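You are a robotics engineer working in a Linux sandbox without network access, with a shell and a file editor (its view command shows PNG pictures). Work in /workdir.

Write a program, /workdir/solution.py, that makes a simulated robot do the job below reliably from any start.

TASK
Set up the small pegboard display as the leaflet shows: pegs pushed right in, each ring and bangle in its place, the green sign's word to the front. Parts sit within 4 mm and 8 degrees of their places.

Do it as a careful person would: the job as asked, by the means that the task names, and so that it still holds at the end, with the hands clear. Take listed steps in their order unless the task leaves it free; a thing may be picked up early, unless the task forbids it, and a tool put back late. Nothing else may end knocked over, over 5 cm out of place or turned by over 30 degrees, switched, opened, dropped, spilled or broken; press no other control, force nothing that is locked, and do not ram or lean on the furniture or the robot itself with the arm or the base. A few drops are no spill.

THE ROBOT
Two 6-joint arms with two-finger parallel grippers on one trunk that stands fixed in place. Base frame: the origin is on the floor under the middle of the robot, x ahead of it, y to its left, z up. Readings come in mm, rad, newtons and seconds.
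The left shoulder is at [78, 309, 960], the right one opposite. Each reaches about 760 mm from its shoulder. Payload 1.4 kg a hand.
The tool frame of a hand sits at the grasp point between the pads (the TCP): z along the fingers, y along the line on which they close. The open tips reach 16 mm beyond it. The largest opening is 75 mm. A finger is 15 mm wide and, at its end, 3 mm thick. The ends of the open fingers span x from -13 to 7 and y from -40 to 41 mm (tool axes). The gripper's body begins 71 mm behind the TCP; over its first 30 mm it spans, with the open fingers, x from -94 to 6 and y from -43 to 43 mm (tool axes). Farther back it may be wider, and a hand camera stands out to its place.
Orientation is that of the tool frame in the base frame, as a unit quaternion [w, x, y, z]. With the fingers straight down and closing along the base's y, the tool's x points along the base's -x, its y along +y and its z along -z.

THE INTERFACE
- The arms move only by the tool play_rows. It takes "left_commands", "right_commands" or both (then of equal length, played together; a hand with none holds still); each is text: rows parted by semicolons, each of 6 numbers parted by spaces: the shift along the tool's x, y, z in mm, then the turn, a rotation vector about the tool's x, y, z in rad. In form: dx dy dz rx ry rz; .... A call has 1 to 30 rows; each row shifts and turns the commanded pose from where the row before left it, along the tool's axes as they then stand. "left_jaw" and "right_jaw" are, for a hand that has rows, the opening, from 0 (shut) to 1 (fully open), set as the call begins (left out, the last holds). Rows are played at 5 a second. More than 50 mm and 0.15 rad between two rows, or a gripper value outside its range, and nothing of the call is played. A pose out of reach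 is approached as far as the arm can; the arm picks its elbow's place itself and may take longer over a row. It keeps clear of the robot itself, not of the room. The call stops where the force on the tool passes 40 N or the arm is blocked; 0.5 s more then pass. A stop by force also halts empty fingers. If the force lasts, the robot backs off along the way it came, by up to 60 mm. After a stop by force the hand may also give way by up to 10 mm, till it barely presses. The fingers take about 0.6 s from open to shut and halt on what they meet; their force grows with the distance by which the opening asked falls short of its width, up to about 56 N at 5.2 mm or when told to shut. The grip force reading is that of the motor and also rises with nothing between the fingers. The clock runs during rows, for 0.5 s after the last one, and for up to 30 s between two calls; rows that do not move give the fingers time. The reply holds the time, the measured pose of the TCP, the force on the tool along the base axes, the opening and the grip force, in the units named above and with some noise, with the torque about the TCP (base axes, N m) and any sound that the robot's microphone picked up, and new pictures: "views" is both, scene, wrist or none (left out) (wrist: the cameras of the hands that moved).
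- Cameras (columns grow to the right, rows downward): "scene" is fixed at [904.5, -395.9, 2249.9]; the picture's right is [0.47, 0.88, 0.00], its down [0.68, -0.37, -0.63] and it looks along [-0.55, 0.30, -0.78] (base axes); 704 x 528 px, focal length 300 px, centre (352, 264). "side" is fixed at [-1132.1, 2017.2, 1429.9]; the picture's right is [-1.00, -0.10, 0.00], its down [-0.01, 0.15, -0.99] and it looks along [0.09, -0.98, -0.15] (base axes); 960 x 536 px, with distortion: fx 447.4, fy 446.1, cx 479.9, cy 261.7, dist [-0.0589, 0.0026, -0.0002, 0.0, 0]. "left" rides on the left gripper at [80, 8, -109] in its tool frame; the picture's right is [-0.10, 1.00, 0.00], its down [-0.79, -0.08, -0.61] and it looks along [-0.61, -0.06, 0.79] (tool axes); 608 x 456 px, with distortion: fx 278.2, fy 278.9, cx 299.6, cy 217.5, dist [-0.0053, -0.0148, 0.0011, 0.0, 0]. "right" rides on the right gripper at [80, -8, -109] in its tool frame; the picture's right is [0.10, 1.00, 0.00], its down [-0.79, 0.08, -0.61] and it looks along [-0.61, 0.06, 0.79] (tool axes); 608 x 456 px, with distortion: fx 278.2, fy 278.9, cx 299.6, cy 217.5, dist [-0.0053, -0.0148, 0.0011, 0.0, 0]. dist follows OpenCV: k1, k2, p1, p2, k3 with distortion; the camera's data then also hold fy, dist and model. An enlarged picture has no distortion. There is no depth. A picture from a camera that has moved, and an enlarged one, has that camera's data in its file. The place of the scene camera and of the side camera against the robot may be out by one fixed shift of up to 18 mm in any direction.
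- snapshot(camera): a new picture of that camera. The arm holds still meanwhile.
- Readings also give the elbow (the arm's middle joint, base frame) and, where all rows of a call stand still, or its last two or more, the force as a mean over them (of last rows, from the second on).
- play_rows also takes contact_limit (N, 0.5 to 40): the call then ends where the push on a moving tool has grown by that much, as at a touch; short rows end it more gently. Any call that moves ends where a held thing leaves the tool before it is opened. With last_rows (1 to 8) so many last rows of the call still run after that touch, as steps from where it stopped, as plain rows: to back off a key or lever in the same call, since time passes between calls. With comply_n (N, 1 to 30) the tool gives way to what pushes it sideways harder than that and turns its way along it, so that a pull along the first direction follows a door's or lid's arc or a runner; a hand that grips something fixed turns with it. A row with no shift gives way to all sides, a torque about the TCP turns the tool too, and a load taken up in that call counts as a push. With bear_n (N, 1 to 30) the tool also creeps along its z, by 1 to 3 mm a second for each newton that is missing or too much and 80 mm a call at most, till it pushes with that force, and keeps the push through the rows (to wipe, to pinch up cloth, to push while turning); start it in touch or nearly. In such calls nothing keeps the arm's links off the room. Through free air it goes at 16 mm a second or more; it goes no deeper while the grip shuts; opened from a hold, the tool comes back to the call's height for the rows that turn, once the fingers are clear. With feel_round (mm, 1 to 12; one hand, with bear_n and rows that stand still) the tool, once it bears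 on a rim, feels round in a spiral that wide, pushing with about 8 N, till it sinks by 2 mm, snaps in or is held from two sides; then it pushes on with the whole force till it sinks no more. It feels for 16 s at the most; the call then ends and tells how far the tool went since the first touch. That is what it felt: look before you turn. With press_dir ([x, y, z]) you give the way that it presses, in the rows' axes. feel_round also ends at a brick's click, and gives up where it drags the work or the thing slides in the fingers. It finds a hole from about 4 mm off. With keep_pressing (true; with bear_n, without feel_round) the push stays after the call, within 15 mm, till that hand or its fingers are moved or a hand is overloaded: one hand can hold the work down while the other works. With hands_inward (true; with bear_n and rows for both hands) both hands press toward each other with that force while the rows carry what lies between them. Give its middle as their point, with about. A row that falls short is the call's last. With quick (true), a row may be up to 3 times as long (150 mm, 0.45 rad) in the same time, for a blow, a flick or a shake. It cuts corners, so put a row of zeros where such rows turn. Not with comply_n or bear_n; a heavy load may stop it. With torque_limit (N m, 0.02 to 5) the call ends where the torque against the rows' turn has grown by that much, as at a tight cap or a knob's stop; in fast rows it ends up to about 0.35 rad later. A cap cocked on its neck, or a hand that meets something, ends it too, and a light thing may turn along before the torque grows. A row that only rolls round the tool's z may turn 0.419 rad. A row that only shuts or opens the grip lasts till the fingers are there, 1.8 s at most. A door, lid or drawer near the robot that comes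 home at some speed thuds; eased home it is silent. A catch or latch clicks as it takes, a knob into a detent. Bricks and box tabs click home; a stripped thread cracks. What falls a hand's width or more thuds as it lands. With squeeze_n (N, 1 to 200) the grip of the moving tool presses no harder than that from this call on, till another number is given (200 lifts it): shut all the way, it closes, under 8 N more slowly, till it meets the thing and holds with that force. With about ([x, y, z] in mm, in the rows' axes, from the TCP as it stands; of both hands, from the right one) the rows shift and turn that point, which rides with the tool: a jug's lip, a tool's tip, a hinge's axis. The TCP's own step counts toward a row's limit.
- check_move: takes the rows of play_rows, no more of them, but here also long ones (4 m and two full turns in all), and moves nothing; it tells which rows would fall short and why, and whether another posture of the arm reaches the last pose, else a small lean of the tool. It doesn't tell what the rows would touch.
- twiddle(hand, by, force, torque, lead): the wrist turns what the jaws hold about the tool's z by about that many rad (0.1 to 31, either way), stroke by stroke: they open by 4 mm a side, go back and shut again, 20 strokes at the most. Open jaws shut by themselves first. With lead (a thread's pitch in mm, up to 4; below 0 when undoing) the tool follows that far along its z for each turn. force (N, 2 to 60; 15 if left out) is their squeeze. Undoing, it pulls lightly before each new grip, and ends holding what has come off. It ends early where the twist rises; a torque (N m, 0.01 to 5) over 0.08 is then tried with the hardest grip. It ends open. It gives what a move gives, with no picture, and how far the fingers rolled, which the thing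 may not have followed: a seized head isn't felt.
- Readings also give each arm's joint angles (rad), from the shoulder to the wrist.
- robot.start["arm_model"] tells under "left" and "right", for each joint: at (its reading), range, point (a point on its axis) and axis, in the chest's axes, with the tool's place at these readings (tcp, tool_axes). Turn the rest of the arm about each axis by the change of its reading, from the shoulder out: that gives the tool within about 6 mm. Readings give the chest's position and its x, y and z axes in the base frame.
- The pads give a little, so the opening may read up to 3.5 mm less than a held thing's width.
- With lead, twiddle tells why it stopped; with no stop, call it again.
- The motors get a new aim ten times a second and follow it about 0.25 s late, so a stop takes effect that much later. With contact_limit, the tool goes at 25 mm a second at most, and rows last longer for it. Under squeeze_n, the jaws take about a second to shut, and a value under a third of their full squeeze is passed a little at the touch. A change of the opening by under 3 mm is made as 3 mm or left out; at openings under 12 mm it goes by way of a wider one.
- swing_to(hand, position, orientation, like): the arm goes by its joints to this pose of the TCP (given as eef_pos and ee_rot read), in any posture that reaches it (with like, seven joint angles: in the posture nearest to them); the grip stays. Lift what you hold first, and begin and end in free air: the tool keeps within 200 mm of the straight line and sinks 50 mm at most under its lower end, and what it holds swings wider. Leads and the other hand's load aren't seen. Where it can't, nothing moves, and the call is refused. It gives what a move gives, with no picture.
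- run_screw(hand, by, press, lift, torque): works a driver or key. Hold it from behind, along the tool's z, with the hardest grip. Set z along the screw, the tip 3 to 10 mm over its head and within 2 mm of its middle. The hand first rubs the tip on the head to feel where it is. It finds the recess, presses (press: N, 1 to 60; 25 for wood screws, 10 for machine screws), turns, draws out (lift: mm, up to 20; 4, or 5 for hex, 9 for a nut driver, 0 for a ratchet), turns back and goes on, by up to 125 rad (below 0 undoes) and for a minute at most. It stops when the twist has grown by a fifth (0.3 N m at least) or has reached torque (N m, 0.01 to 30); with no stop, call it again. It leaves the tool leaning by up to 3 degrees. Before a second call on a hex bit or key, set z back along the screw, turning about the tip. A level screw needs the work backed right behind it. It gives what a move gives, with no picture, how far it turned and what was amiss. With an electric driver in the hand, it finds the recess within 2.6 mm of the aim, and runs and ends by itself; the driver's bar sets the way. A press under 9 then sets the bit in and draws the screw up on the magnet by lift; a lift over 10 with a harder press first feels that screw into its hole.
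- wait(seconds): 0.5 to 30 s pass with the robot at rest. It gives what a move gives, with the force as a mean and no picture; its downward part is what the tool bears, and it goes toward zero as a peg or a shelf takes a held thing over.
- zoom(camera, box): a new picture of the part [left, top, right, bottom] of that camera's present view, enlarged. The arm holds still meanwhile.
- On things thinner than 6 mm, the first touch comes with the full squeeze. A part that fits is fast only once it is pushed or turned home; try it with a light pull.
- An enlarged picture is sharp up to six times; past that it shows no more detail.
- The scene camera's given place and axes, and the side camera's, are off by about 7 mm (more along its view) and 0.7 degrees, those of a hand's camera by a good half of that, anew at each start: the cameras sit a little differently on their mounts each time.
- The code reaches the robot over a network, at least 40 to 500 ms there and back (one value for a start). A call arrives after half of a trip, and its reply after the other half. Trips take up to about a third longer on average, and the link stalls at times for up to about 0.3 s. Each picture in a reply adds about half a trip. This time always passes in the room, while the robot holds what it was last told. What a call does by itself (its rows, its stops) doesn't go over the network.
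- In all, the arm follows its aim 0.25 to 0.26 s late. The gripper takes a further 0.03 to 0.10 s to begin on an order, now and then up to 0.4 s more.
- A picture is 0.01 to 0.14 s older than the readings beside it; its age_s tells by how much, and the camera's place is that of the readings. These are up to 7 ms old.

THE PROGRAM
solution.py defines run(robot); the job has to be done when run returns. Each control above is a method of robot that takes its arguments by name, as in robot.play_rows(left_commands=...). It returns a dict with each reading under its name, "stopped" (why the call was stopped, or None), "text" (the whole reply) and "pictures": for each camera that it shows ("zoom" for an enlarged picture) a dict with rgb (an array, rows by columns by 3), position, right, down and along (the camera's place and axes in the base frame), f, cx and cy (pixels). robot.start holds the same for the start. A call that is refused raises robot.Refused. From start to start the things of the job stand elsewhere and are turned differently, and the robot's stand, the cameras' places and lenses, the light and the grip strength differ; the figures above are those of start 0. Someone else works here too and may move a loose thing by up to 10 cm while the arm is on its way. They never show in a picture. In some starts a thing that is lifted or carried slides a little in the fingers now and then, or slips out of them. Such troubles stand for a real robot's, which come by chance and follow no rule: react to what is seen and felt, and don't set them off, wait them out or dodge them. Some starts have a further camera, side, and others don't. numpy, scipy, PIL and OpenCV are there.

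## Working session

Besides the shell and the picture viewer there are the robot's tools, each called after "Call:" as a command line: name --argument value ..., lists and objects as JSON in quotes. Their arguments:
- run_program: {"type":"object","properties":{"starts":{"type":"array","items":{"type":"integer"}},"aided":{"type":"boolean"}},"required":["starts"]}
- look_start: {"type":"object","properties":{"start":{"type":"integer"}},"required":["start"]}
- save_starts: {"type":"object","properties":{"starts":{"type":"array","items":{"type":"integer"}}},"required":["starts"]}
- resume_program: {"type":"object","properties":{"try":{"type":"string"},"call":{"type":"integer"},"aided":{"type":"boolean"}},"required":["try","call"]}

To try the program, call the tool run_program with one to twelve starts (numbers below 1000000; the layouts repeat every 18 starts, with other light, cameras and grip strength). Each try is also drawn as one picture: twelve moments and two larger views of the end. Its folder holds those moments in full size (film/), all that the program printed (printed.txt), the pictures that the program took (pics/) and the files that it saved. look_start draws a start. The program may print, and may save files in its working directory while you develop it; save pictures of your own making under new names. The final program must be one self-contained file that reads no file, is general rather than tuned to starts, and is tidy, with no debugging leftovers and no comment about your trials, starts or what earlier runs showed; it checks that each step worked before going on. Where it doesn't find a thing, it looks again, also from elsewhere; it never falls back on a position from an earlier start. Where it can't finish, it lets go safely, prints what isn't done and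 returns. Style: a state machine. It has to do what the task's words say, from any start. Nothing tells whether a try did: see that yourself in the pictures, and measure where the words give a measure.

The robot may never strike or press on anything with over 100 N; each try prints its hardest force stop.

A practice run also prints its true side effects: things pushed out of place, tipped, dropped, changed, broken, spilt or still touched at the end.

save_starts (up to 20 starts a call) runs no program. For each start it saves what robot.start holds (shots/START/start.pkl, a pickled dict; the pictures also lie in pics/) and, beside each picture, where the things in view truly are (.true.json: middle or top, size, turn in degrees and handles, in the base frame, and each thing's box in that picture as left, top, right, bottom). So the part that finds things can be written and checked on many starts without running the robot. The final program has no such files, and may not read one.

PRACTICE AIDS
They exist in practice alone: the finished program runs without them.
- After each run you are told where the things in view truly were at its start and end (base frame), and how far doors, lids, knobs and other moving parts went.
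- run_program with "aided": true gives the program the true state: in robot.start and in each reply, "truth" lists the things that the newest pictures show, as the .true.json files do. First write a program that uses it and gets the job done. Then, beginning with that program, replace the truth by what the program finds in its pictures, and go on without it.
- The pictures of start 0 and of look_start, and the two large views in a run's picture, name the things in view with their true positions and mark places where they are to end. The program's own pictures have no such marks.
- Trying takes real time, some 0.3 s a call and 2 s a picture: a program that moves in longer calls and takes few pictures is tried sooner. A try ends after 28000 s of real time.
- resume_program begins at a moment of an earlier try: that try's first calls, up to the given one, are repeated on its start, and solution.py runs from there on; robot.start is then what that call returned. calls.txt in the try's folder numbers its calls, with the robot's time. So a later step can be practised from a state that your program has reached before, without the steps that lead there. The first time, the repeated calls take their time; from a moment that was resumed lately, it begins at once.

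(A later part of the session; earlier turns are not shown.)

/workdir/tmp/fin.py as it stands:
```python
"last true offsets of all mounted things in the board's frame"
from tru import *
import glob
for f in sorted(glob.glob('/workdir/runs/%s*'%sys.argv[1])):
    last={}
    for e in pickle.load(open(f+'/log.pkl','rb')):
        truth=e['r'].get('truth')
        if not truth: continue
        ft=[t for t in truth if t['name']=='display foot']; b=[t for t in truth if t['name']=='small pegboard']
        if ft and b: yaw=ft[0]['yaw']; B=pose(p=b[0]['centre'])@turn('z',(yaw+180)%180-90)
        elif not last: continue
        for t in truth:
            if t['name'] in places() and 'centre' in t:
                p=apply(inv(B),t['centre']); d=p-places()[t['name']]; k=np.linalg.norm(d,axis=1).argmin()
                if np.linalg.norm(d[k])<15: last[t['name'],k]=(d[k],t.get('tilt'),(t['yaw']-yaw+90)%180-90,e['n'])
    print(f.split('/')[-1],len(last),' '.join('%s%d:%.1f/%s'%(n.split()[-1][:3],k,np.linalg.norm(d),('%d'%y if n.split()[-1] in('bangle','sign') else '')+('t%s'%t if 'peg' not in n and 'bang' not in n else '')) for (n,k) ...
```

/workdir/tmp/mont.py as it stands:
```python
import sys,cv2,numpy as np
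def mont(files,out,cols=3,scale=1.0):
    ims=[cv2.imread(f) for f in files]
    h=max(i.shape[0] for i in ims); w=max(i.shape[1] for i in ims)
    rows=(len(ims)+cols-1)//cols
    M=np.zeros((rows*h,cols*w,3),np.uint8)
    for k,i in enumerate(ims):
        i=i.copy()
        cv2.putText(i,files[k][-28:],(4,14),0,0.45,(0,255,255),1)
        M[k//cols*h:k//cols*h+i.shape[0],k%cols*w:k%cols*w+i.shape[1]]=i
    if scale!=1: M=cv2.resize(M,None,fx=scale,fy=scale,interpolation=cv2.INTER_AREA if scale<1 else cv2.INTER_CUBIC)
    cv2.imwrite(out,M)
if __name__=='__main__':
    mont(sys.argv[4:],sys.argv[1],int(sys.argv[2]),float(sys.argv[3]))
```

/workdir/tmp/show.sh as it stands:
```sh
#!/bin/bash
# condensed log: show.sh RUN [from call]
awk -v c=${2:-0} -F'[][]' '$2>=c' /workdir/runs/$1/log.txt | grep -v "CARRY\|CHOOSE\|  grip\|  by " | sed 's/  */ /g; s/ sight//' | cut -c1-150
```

View /workdir/runs/071_start134/film.png

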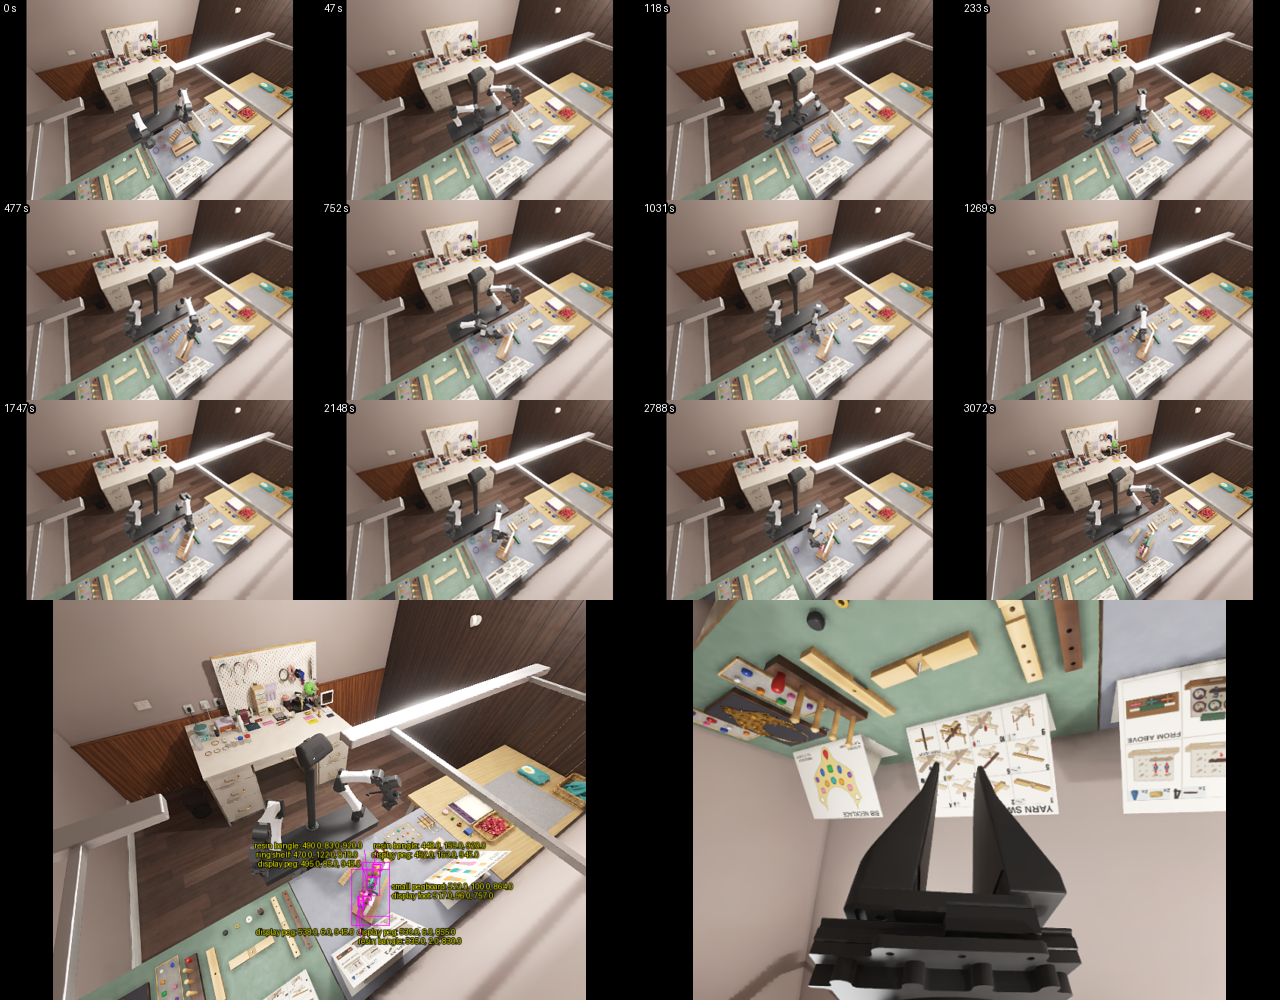

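```bash
cd /workdir; ls runs/071_start134 | head -20; python tmp/fin.py 070
```

```text
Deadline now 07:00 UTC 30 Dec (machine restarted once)
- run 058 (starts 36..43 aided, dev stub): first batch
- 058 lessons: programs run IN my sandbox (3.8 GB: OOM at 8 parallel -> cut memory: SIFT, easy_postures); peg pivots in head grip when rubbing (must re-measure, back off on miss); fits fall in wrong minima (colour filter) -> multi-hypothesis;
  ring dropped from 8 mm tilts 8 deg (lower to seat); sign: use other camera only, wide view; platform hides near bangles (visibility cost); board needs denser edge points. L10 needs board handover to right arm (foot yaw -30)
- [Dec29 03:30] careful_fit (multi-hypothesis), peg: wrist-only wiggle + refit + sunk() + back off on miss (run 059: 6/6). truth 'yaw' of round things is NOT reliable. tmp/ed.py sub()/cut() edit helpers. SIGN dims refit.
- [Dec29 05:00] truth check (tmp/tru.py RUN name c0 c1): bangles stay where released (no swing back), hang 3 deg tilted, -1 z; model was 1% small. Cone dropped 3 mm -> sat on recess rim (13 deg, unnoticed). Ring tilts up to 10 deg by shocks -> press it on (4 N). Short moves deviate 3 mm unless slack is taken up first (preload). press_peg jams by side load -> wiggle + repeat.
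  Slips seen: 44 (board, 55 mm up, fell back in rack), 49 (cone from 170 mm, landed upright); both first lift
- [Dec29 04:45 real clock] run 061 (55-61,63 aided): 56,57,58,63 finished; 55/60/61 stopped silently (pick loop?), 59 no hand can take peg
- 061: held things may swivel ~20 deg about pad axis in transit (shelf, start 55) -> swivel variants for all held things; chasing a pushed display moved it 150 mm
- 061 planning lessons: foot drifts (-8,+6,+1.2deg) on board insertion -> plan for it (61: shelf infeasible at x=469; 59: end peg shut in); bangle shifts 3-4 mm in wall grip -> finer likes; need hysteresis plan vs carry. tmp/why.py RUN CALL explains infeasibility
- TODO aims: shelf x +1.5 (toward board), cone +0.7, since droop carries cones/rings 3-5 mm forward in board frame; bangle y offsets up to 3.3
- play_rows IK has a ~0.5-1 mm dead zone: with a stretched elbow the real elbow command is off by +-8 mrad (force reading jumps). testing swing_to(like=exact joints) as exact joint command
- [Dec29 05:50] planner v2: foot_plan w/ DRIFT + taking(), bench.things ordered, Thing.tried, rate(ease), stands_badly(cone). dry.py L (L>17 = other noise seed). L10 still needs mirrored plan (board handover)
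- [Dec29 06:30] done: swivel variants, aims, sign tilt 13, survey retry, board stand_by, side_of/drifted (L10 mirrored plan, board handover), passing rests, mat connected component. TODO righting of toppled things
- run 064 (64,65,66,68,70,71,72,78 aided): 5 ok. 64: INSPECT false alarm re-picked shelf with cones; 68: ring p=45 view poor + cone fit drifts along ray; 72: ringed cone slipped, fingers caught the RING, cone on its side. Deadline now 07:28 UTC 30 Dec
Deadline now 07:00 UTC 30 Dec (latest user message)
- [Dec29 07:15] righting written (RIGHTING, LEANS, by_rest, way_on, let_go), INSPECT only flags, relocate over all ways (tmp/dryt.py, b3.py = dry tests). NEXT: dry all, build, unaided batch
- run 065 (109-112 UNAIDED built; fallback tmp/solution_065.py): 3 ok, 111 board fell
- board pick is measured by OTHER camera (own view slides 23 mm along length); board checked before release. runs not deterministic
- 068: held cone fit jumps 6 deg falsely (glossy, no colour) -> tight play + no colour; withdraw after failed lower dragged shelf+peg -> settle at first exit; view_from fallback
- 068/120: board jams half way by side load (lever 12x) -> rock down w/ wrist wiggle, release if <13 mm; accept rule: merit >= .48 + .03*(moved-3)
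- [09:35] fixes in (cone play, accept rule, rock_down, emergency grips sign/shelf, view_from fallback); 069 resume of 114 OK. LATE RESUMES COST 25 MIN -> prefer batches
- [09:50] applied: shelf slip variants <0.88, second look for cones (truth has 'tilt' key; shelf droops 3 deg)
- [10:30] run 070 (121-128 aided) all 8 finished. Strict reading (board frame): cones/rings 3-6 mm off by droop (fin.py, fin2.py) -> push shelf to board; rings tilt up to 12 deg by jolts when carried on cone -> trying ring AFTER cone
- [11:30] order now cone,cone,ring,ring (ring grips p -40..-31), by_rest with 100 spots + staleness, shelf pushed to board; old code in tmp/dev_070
calls.txt
film
film.png
log.pkl
log.txt
marks
pics
printed.txt
s0080.jpg
s0083.jpg
s0094.jpg
s0097.jpg
s0100.jpg
s0111.jpg
s0116.jpg
s0131.jpg
s0134.jpg
s0143.jpg
s0146.jpg
s0149.jpg
070_start121 14 peg0:2.5/ peg1:2.6/ peg2:2.2/ peg3:2.2/ peg4:2.1/ peg5:3.2/ ban0:2.0/-3 ban1:3.5/17 ban3:2.1/1 con0:3.3/t4 con1:2.9/t4 she0:3.3/t4 rin0:4.3/t4 rin1:3.4/t5
070_start122 14 peg0:2.9/ peg1:2.8/ peg2:2.4/ peg3:2.4/ peg4:2.1/ peg5:2.4/ ban0:2.4/2 ban1:1.9/1 ban3:1.6/5 con0:4.7/t4 con1:4.4/t4 she0:3.6/t4 rin0:5.6/t10 rin1:5.7/t4
070_start123 14 peg0:2.7/ peg1:2.6/ peg2:1.6/ peg3:2.4/ peg4:2.8/ peg5:2.1/ ban0:2.0/-9 ban1:3.3/-4 ban3:2.8/0 con0:3.1/t4 con1:5.2/t4 she0:3.4/t4 rin0:3.6/t7 rin1:6.5/t5
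070_start124 14 peg0:2.6/ peg1:2.5/ peg2:1.8/ peg3:3.2/ peg4:3.1/ peg5:2.5/ ban0:2.5/-2 ban1:1.9/-7 ban3:2.9/4 con0:5.1/t4 con1:4.4/t4 she0:3.1/t4 rin0:5.9/t12 rin1:4.4/t4
070_start125 14 peg0:3.0/ peg1:2.6/ peg2:1.6/ peg3:3.0/ peg4:2.5/ peg5:2.3/ ban0:2.8/-4 ban1:2.0/-2 ban3:2.9/5 con0:3.3/t4 con1:2.8/t4 she0:3.1/t4 rin0:4.0/t5 rin1:3.4/t7
070_start126 16 peg0:2.7/ peg1:2.7/ peg2:2.1/ peg3:1.6/ peg4:2.2/ peg5:2.4/ sig0:1.0/0t1 ban0:2.5/-1 ban1:2.8/-8 ban2:2.9/-2 ban3:2.0/3 con0:2.9/t4 con1:3.7/t4 she0:3.1/t4 rin0:2.9/t3 rin1:4.5/t5
070_start127 14 peg0:2.5/ peg1:2.6/ peg2:2.0/ peg3:1.9/ peg4:2.5/ peg5:2.3/ ban0:2.3/1 ban1:1.7/60 ban3:1.6/1 con0:3.2/t4 con1:4.4/t4 she0:3.1/t4 rin0:3.2/t5 rin1:4.4/t5
070_start128 14 peg0:3.0/ peg1:2.8/ peg2:1.8/ peg3:3.5/ peg4:3.7/ peg5:2.7/ ban0:3.2/1 ban1:2.2/-7 ban3:2.2/0 con0:4.4/t4 con1:3.2/t4 she0:3.7/t4 rin0:4.4/t4 rin1:3.9/t8
```

```bash
cd /workdir; ls start0 start0/pics; ls -d look* shots 2>/dev/null; ls; ls runs/071_start133/film runs/071_start131/film
```

```text
start0:
pics

start0/pics:
000_left.json
000_left.png
000_right.json
000_right.png
000_scene.json
000_scene.png
000_side.json
000_side.png
shots
dev
pics
runs
shots
solution.py
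start0
tmp
runs/071_start131/film:
00_0s.png
01_33s.png
02_87s.png
03_131s.png
04_221s.png
05_344s.png
06_490s.png
07_762s.png
08_899s.png
09_1051s.png
10_1302s.png
11_1507s.png

runs/071_start133/film:
00_0s.png
01_71s.png
02_124s.png
03_292s.png
04_569s.png
05_783s.png
06_1077s.png
07_1339s.png
08_1829s.png
09_2510s.png
10_2784s.png
11_3233s.png
```

View /workdir/start0/pics/000_scene.png

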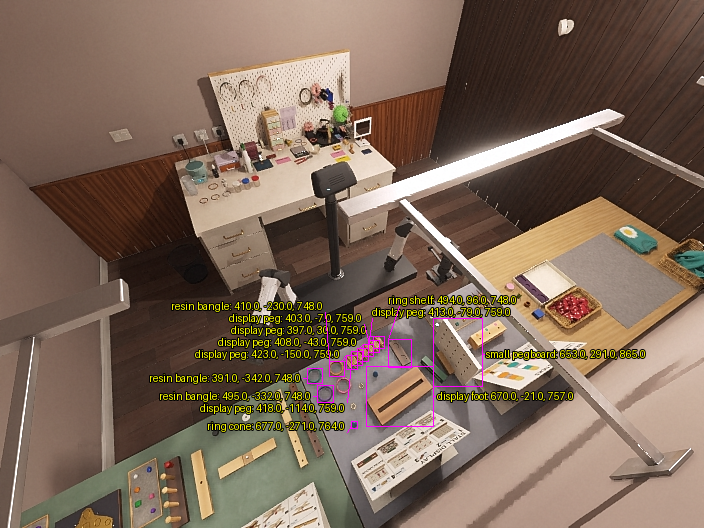

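View /workdir/runs/071_start131/film.png

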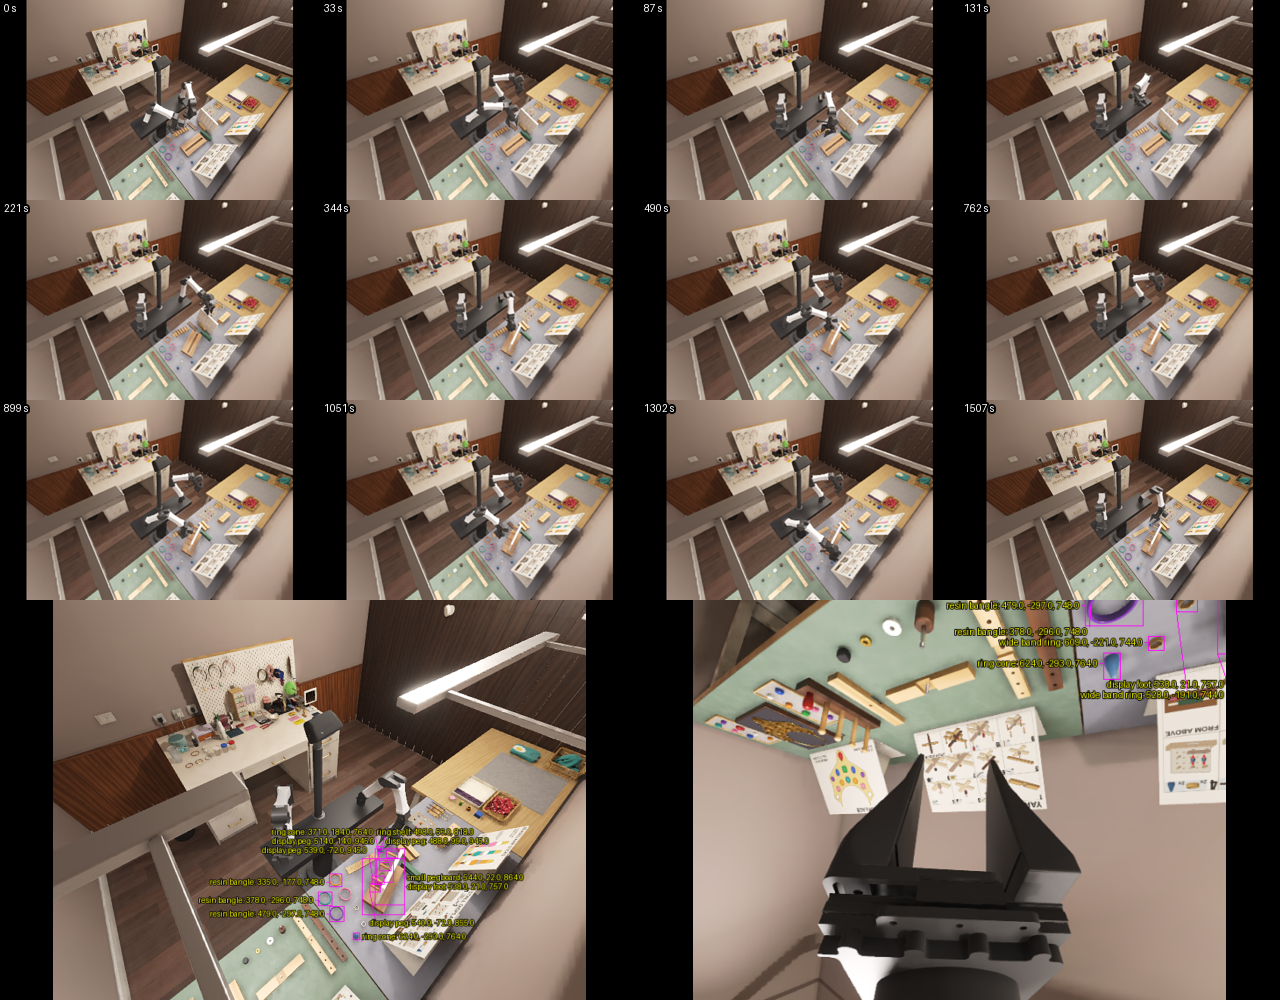

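```bash
cd /workdir; grep -n "TROUBLE" runs/071_start131/log.txt | head; bash tmp/show.sh 071_start131 690 | head -70
```

```text
332:[724]   TROUBLE the cone is not where it was ['pick', 'approach']
339:[738]   TROUBLE the cone is not where it was ['pick', 'approach']
346:[752]   TROUBLE the cone is not where it was ['pick', 'approach']
353:[766]   TROUBLE the cone is not where it was ['pick', 'approach']
360:[780]   TROUBLE the cone is not where it was ['pick', 'approach']
[690] cone sup 0.95/0.96 n 105 d [-0.3 0.4 0. ] [ 0.1 -0. -0.1] err [0.9 1.5 0.6]
[696] settle 1.10 in 5
[701] cone held sup 0.92/0.92 n 75 d [0.1 0.2 0.3] [-0.1 -0.4 0.1] err [0.6 2.1 0.8]
[701] PLACE cone 1459s
[705] cone held sup 1.00/1.00 n 76 d [ 0.1 -0. -0. ] [ 0.1 -0.2 -0.1] err [-1.5 1.4 0.6]
[708] cone held sup 1.00/1.00 n 75 d [ 0.1 0.1 -0.2] [ 0.1 -0.2 -0.1] err [-2. 1.7 0.7]
[710] settle 0.57 in 1
[713] settle 0.43 in 3
[719] cone sup 0.95/0.93 n 113 d [-0.5 0.3 1.5] [-0.1 0.2 -0. ] err [-2.1 1.9 1.5]
[719] PICK cone 1486s
[724] cone FAILED sup 0.79/0.27 n 48 d [ 2.4 -0.9 -0.3] [ 0. 0. -0.] err [0.3 1. 1.3]
[724] cone FAILED sup 0.79/0.27 n 48 d [ 2.4 -0.9 -0.3] [ 0. 0. -0.] err [0.3 1. 1.3]
[724] TROUBLE the cone is not where it was ['pick', 'approach']
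[724] RECOVER cone 1494s
[725] SEARCH cone 1495s
[734] PICK cone 1514s
[738] cone FAILED sup 0.73/0.10 n 41 d [-1.3 0.4 -0.2] [ 0. -0. -0.] err [ 0.1 0.8 -0.7]
[738] cone FAILED sup 0.73/0.10 n 41 d [-1.3 0.4 -0.2] [-0. -0. 0.] err [ 0.1 0.8 -0.7]
[738] TROUBLE the cone is not where it was ['pick', 'approach']
[738] RECOVER cone 1519s
[739] SEARCH cone 1520s
[748] PICK cone 1540s
[752] cone FAILED sup 0.73/0.07 n 41 d [-0.6 0.3 -0.1] [ 0. -0. -0.] err [ 0.9 1.1 -0.9]
[752] cone FAILED sup 0.73/0.10 n 41 d [-0.6 0.3 -0.1] [ 0. -0. -0.] err [ 0.9 1.1 -0.9]
[752] TROUBLE the cone is not where it was ['pick', 'approach']
[752] RECOVER cone 1545s
[753] SEARCH cone 1545s
[762] PICK cone 1567s
[766] cone FAILED sup 0.78/0.15 n 41 d [-0.6 0.4 -0.1] [ 0. -0. 0.] err [ 0.7 0.9 -0.4]
[766] cone FAILED sup 0.88/0.15 n 41 d [-0.5 0.5 -0.2] [-0. -0. 0.] err [ 0.8 1.1 -0.6]
[766] TROUBLE the cone is not where it was ['pick', 'approach']
[766] RECOVER cone 1572s
[767] SEARCH cone 1573s
[776] PICK cone 1593s
[780] cone FAILED sup 0.76/0.17 n 41 d [-0.7 0.5 -0.2] [-0. 0. -0.] err [ 0.8 1.1 -1. ]
[780] cone FAILED sup 0.73/0.15 n 41 d [-0.7 0.5 -0.2] [-0. -0. 0.] err [ 0.8 1.1 -1. ]
[780] TROUBLE the cone is not where it was ['pick', 'approach']
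[780] RECOVER cone 1598s
```

```bash
cd /workdir; grep -n "PICK ring" runs/071_start129/log.txt | head -2; n=$(grep "PICK ring" runs/071_start129/log.txt | head -1 | awk -F'[][]' '{print $2}'); bash tmp/show.sh 071_start129 $n | head -150
```

```text
466:[988] PICK ring 1872s
483:[1041] PICK ring 1932s
[988] board sup 0.90/0.96 n 104 d [0.6 0.2 0.3] [ 0.2 -0.1 -0.1] err [ 1.4 -0.6 0.9]
[988] shelf sup 0.97/0.98 n 123 d [ 1.3 -0.7 1.1] [ 0.4 -1.4 0. ] err [1.9 0.2 1. ]
[988] cone sup 0.99/0.98 n 87 d [ 1.2 -0.4 0.7] [ 3.8 -0.8 0. ] err [ 3.2 -0.4 0.1]
[988] misfit 1.4 mm 3.8 deg [ 0.93 -0.92 0.59]
[988] PICK ring 1872s
[993] ring sup 0.99/0.99 n 132 d [1. 1.4 0.5] [-0. -0.7 -0.4] err [0.4 1. 0.7]
[996] ring sup 0.97/0.96 n 131 d [-0.7 -0.8 0.1] [ 0. -0.6 -0.5] err [-0.3 0.3 0.8]
[1001] settle 3.39 in 4
[1006] ring held sup 0.96/0.97 n 67 d [-0.3 0.4 0. ] [-0.1 -0.2 -0. ] err [0.3 1.2 0.6]
[1006] PLACE ring 1896s
[1009] ring held sup 0.96/0.96 n 67 d [ 0.3 -0. -0.3] [ 0.1 -0. -0.1] err [-0.6 0.6 0.8]
[1012] ring held sup 0.97/0.97 n 68 d [ 0. -0. -0.1] [-0.2 0. 0.1] err [-0.5 -0.1 1. ]
[1017] settle 0.84 in 5
[1019] ring held sup 0.97/0.97 n 68 d [-0.3 0. 0.4] [ 0.1 -0.1 -0. ] err [ 0.5 -0.3 1. ]
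[1032] settle 1.14 in 12
[1035] settle 0.82 in 3
[1041] ring sup 0.97/0.97 n 134 d [0.1 0.6 0.6] [ 0.5 -0.2 0. ] err [-1.1 1.3 1.1]
[1041] PICK ring 1932s
[1046] ring sup 1.00/1.00 n 166 d [ 0.6 -1.1 -1.6] [0.1 0.1 0.1] err [-0.5 0.2 -0.5]
[1049] ring sup 0.86/0.91 n 164 d [0.1 0.3 0.1] [-0.2 0.1 0.1] err [-0.4 0.5 -0.4]
[1055] settle 2.19 in 5
[1060] ring held sup 0.92/0.99 n 114 d [-0.2 0.3 0.2] [0.4 0.4 0.3] err [ 0.4 0.4 -0.9]
[1060] PLACE ring 1952s
[1064] board sup 0.89/0.95 n 83 d [-0.4 -1.5 -0.6] [ 0.1 -0.1 -0. ] err [ 0.9 -2.1 0.2]
[1064] shelf sup 0.95/0.98 n 168 d [-0.7 -0. -0.3] [ 0.4 -1. 0.2] err [ 0.9 -1.3 -0.1]
[1064] cone sup 1.00/0.96 n 46 d [0.8 0.3 0.5] [-0.1 1.5 0. ] err [ 1.1 -1.5 0.3]
[1064] ring held sup 0.67/0.87 n 119 d [ 0.2 0.1 -0.3] [ 0.2 -0.4 0.2] err [ 0.8 -1.6 -0. ]
[1067] board sup 0.87/0.89 n 84 d [ 0.1 1.7 -0.2] [0.1 0.2 0.2] err [ 1. -0.4 0. ]
[1067] shelf sup 0.91/0.92 n 74 d [ 0.1 -0.2 -0.4] [-0.5 0.7 -0.1] err [ 0.9 0.1 -0.5]
[1067] cone sup 0.00/0.81 n 32 d [-0.2 -0.1 0.1] [-0. 0.1 0. ] err [ 1.3 0.1 -0. ]
[1067] ring held sup 0.69/0.90 n 114 d [ 0.1 -0. -0.3] [0.1 0. 0.1] err [ 0.6 -0.4 0.2]
[1072] settle 1.19 in 5
[1074] board sup 0.99/1.00 n 76 d [-0.1 -0.3 0.1] [ 0. 0.1 -0.1] err [ 1. -0.7 0.1]
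[1074] shelf sup 0.93/1.00 n 75 d [-0.1 -0.1 -0.1] [-0.2 0.5 -0.2] err [ 0.8 -0.2 -0.4]
[1074] cone sup 0.94/0.89 n 35 d [ 0.7 -2.2 2. ] [8.4 4.6 0.4] err [ 2.3 -2.3 2.2]
[1074] ring held sup 0.73/0.96 n 114 d [0. 0.1 0. ] [ 0.1 -0.3 0.1] err [ 0.1 -0. 0.4]
[1083] settle 5.05 in 8
[1083] TROUBLE the ring does not come down to its place ['place', 'lower']
[1083] RECOVER ring 1989s
[1089] settle 1.35 in 4
[1092] ring held sup 0.85/0.95 n 115 d [-0.5 -0.1 0.8] [-0.2 -1.5 -0.2] err [ 0.4 -1. -1. ]
[1092] PLACE ring 2000s
[1095] board FAILED sup 0.45/0.42 n 71 d [ 2.8 1.4 -0.4] [-0.3 0.1 -0.5] err [-1.2 6.7 -0.4]
[1095] shelf sup 0.58/0.58 n 139 d [-0.1 -0.5 -0.6] [-0.4 0.1 0.6] err [-3.3 5.3 -1. ]
[1095] cone sup 0.59/0.43 n 37 d [ 1. -2.3 -0.2] [-0.8 -3.5 -0. ] err [-0. 1. 1.1]
[1095] ring held sup 0.82/0.94 n 106 d [ 0.1 0. -0.2] [-0.2 -0.9 -0.2] err [ 0.1 -0.9 -0.3]
[1098] board FAILED sup 0.32/0.30 n 111 d [ 0. 1.9 -0.6] [ 1.2 -2.6 -0.4] err [-4. 7.2 -0.5]
[1098] shelf sup 0.63/0.67 n 116 d [-0.1 -0.1 0.1] [-0.4 0.7 0.2] err [-3.4 5.2 -0.9]
[1098] cone sup 1.00/0.90 n 29 d [ 2.5 -6.3 0.9] [7.2 3.5 0.6] err [ 2.7 -5.2 2.1]
[1098] ring held sup 0.70/0.96 n 104 d [ 0.3 0.1 -0.4] [ 0.2 -0.2 0.2] err [ 0.2 -1.5 0.3]
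[1104] settle 2.69 in 6
[1106] board FAILED sup 0.28/0.28 n 94 d [-1.2 1.9 -0.8] [ 0.3 -1. -1.6] err [-5.2 7.2 -0.7]
[1106] shelf sup 0.69/0.75 n 71 d [-0. -0.2 -0.1] [ 0.6 -0.9 0. ] err [-3.4 5. -1. ]
[1106] cone sup 0.73/0.63 n 30 d [-1.4 1.9 2.7] [-9.3 -5.1 -0.9] err [ 0.8 -3.8 4.7]
[1106] ring held sup 0.75/0.96 n 110 d [-0.1 -0. 0. ] [0. 0.4 0. ] err [ 0.4 -1.5 -0.8]
[1108] settle 1.41 in 2
[1110] board FAILED sup 0.26/0.31 n 110 d [ 0.4 2.5 -0.1] [ 1.3 -2.5 0. ] err [-3.6 7.9 -0. ]
[1110] shelf sup 0.64/0.64 n 102 d [ 0.5 0.2 -0. ] [-0.2 0.2 -0. ] err [-2.9 5.2 -1. ]
[1110] cone sup 0.79/0.76 n 34 d [-0.4 -2.3 1.8] [8.2 5.5 0.8] err [ 1. -5.8 6.4]
[1110] ring held sup 0.68/0.95 n 114 d [-0. -0. 0.1] [0. 0.1 0. ] err [ 0.9 -0. -0. ]
[1110] TROUBLE the place of the ring has moved ['place']
[1110] RECOVER ring 2026s
[1114] ring held sup 0.80/0.96 n 112 d [-0.3 -0. 0.4] [-0.2 0.2 -0.2] err [ 0.7 -1.8 -1. ]
[1114] PLACE ring 2032s
[1117] board sup 0.75/0.75 n 44 d [ 4.2 -6.5 -0.2] [ 0.3 -0.3 0.7] err [ 0.2 -1.2 -0.1]
[1117] shelf sup 0.88/0.90 n 134 d [-1. 1.1 0.4] [ 0.1 0.8 -0.6] err [ 0.3 -0.6 -1. ]
[1117] cone sup 0.69/0.66 n 35 d [-2.1 1.5 0.2] [0. 0.9 0. ] err [ 2.4 -10.5 7. ]
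[1117] ring held sup 0.85/0.94 n 108 d [ 0.1 0. -0.2] [-0.1 -0.6 -0.1] err [ 0. -1.3 -1.2]
[1120] board sup 0.96/0.95 n 83 d [ 0.2 1. -0.1] [-0.2 0.3 0.1] err [ 0.5 -0.2 -0.2]
[1120] shelf sup 0.78/0.95 n 88 d [-0.3 -0.4 0.5] [-0.1 0.2 -0.2] err [-0. -0.4 -0.4]
[1120] cone FAILED sup 0.00/0.83 n 23 d [0.1 3.4 2.7] [-9.3 -3.9 -0.5] err [ 2.5 -6.6 10.2]
[1120] ring held sup 0.76/0.92 n 104 d [ 0.3 0.1 -0.5] [ 0.3 -0.2 0.3] err [ 0.1 -1.1 -0.6]
[1124] settle 0.61 in 3
[1129] settle 0.61 in 5
[1141] settle 1.26 in 12
[1145] settle 3.43 in 4
[1145] TROUBLE the ring does not come down to its place ['place', 'lower']
[1145] RECOVER ring 2078s
[1151] settle 0.79 in 4
[1154] ring held sup 0.90/0.98 n 109 d [-0.3 -0.1 0.5] [-0.2 0.8 -0.1] err [ 0. -0.6 -1.4]
[1154] PLACE ring 2091s
[1157] board sup 0.98/0.98 n 44 d [-0.5 -0.9 0. ] [ 0.1 -0.1 -0.1] err [-0. -1.1 -0.2]
[1157] shelf sup 0.87/0.92 n 140 d [ 0.1 0.6 -0.3] [ 0. 0.2 -0.3] err [-0.3 -0.6 -0.7]
[1157] cone sup 0.95/0.94 n 81 d [-2.2 2.7 2.7] [-11.6 -8.3 -0.3] err [ 0.1 -7.4 10. ]
[1157] ring held sup 0.88/0.91 n 112 d [-0.1 -0. 0.2] [-0. -0.2 -0. ] err [-0.2 -1.2 -1.2]
[1160] board sup 0.93/0.93 n 76 d [0.4 0.8 0.2] [-0.1 0.1 0.1] err [ 0.4 -0.3 -0. ]
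[1160] shelf sup 0.93/0.97 n 118 d [-0. -0.5 0.3] [-0.2 -0.8 -0.1] err [-0. -0.5 -0.2]
[1160] cone FAILED sup 0.00/1.00 n 21 d [-0.1 2.3 0. ] [ 1.3 0.4 -0. ] err [-0.2 -4.8 10.2]
[1160] ring held sup 0.69/0.94 n 110 d [ 0.3 0.1 -0.6] [ 0.2 -0.2 0.1] err [ 0.2 -0.4 0.3]
[1164] settle 0.42 in 3
[1167] settle 0.44 in 3
[1170] settle 0.45 in 3
[1174] settle 0.43 in 4
[1179] CHECK ring 2124s
[1181] board sup 1.00/1.00 n 63 d [-0.3 -0.6 -0.1] [-0. -0.1 -0.2] err [ 0.1 -0.9 -0.2]
[1181] shelf sup 0.90/0.95 n 156 d [-0.1 -0.4 -0.4] [-0.5 0.7 0.4] err [ 0.7 -0.4 -0.8]
[1181] cone sup 0.76/0.76 n 125 d [-3.2 -0.1 -0.6] [ 0.6 -1. 0. ] err [-2.4 -4.9 9. ]
[1181] ring sup 0.48/0.78 n 129 d [ 0.6 0.8 -2.9] [-2.5 0.6 -0. ] err [-1.5 -3.6 6. ]
[1181] misfit 3.0 mm 2.5 deg [ 0.65 0.37 -2.96]
[1181] PICK ring 2126s
[1185] ring sup 0.84/0.87 n 132 d [1.3 0.2 5. ] [ 0.5 -9.5 0. ] err [-0.2 -3.4 11.1]
[1188] ring sup 0.64/1.00 n 103 d [ 0.1 1.9 -8.1] [ 4.9 4.2 -0.1] err [-0.1 -1.5 3. ]
[1188] PICK ring 2133s
[1193] ring sup 0.55/0.96 n 101 d [ 1.1 0.8 -1.5] [-0.2 -1.5 0. ] err [ 0.9 -0.7 1.5]
[1196] ring sup 0.63/0.92 n 108 d [-0.7 -0. -1.1] [0.4 0.6 0. ] err [ 0.3 -0.7 0.4]
[1198] settle 1.15 in 1
[1201] settle 0.92 in 1
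[1204] ring held sup 0.75/0.97 n 112 d [-0.7 0.3 0.8] [ 0. 0.6 -0. ] err [ 1. -1.5 -0.5]
[1204] PLACE ring 2151s
[1207] board sup 0.87/0.91 n 67 d [0.3 0.7 0.2] [-0. -0.1 0.1] err [ 0.4 -0.2 0.1]
[1207] shelf sup 0.87/0.94 n 174 d [-0.1 -0.1 0.1] [ 0.3 -0.2 0. ] err [ 0.9 0.1 -0.5]
[1207] cone sup 0.92/0.90 n 48 d [-1.9 -0.9 1.7] [ 5.4 -8.7 -0. ] err [-3.2 -6.6 10.9]
[1207] ring held sup 0.84/0.90 n 110 d [-0.2 -0.1 0.4] [0.1 0.2 0.1] err [ 1. -0.5 -0.7]
[1210] board sup 0.98/0.98 n 62 d [ 0.2 -0.2 0.1] [0.1 0. 0. ] err [ 0.6 -0.4 0.1]
[1210] shelf sup 0.94/0.99 n 84 d [ 0.1 -0.4 0.1] [ 0.3 -0.9 -0.1] err [ 1.1 -0.4 -0.2]
[1210] cone sup 0.06/0.97 n 33 d [-0.5 1.8 -0.1] [ 0.5 -0.1 0. ] err [-4.1 -5.5 11. ]
[1210] ring held sup 0.79/0.94 n 112 d [ 0.5 0.2 -0.9] [-0.6 -1.2 -0.4] err [ 1.3 -0.7 0.5]
[1214] settle 0.55 in 3
[1221] settle 0.53 in 7
[1222] settle 0.59 in 1
[1228] settle 0.66 in 6
[1233] CHECK ring 2194s
[1235] board sup 0.85/0.95 n 61 d [-0.2 -1.3 -0. ] [-0. -0.2 -0.2] err [ 0.4 -1.7 0.1]
[1235] shelf sup 0.93/0.95 n 133 d [-0.6 -0.4 -0.5] [-0.1 0.8 0.6] err [ 0.5 -2. -0.9]
[1235] cone sup 0.76/0.75 n 130 d [ 0.6 0.8 -0.7] [-4.1 7. 0. ] err [-2.9 -5.5 10.8]
[1235] ring sup 0.56/0.65 n 140 d [0.4 0.7 0.9] [-4.8 0.7 0. ] err [-2.7 -6.6 10.6]
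[1235] misfit 1.2 mm 4.9 deg [0.86 0.43 0.79]
[1235] PICK ring 2197s
[1240] ring sup 1.00/1.00 n 133 d [0.6 1.1 0.6] [ 0. -0.7 -0.4] err [0.3 1.1 0.3]
[1243] ring sup 0.97/0.96 n 131 d [-0.2 -0.3 0.4] [ 0.1 -0.8 -0.5] err [0.2 0.9 0.7]
[1250] settle 1.03 in 6
[1255] ring held sup 0.94/0.96 n 68 d [-0.3 0.4 0.1] [-0.1 -0.3 0. ] err [0.4 0.4 1. ]
[1255] PLACE ring 2226s
[1258] ring held sup 0.94/0.94 n 67 d [ 0.3 -0.1 -0.3] [ 0.2 0.1 -0.1] err [-0.8 -0.1 0.4]
[1261] ring held sup 0.96/0.96 n 68 d [ 0. 0. -0.1] [ 0.1 0.1 -0. ] err [-0. -0.8 1. ]
[1264] settle 1.42 in 3
[1266] ring held sup 0.97/0.97 n 68 d [-0. -0. 0.] [ 0. -0.1 -0. ] err [ 0.5 -0.7 0.9]
[1274] settle 0.54 in 7
[1277] settle 1.26 in 3
[1283] ring sup 0.97/0.97 n 136 d [0. 0.7 0.7] [ 0.5 -0.2 0. ] err [-1. 1.7 1.2]
[1283] PICK ring 2260s
[1288] ring sup 0.96/0.99 n 163 d [ 1.1 -1.2 -1.5] [0. 0.1 0.1] err [ 0.2 0.5 -0.3]
[1291] ring sup 0.82/0.86 n 168 d [ 0.2 0.6 -0.3] [0. 0.1 0.1] err [ 0.3 1.2 -0.6]
[1298] settle 3.31 in 6
[1303] ring held sup 0.90/0.97 n 115 d [0.6 0.2 0.1] [0.1 0.7 0. ] err [-0.3 0.3 -0.9]
[1303] PLACE ring 2281s
[1307] board sup 0.89/0.85 n 55 d [-0.1 1.4 -0.1] [ 0.2 -0.1 0.2] err [ 0.3 -0.2 0.1]
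[1307] shelf sup 0.88/0.96 n 136 d [-0.4 0.2 -0.2] [0.1 0.7 0.1] err [-0. -0.4 -1.1]
[1307] cone FAILED sup 0.88/0.82 n 17 d [-0.8 0. -0. ] [-0. 0.3 0. ] err [ 1.1 -1.3 -1.4]
[1307] ring held sup 0.75/0.81 n 118 d [-0.1 -0.1 0.3] [0.2 0.5 0.1] err [ 0.5 -0.9 -1.4]
```

```bash
cd /workdir; python tmp/mont.py tmp/m.png 3 0.7 runs/071_start131/s0724.jpg runs/071_start131/s0738.jpg runs/071_start131/s0719.jpg runs/071_start129/s1064.jpg runs/071_start129/s1074.jpg runs/071_start129/s1181.jpg
```

```text
(no output)
```

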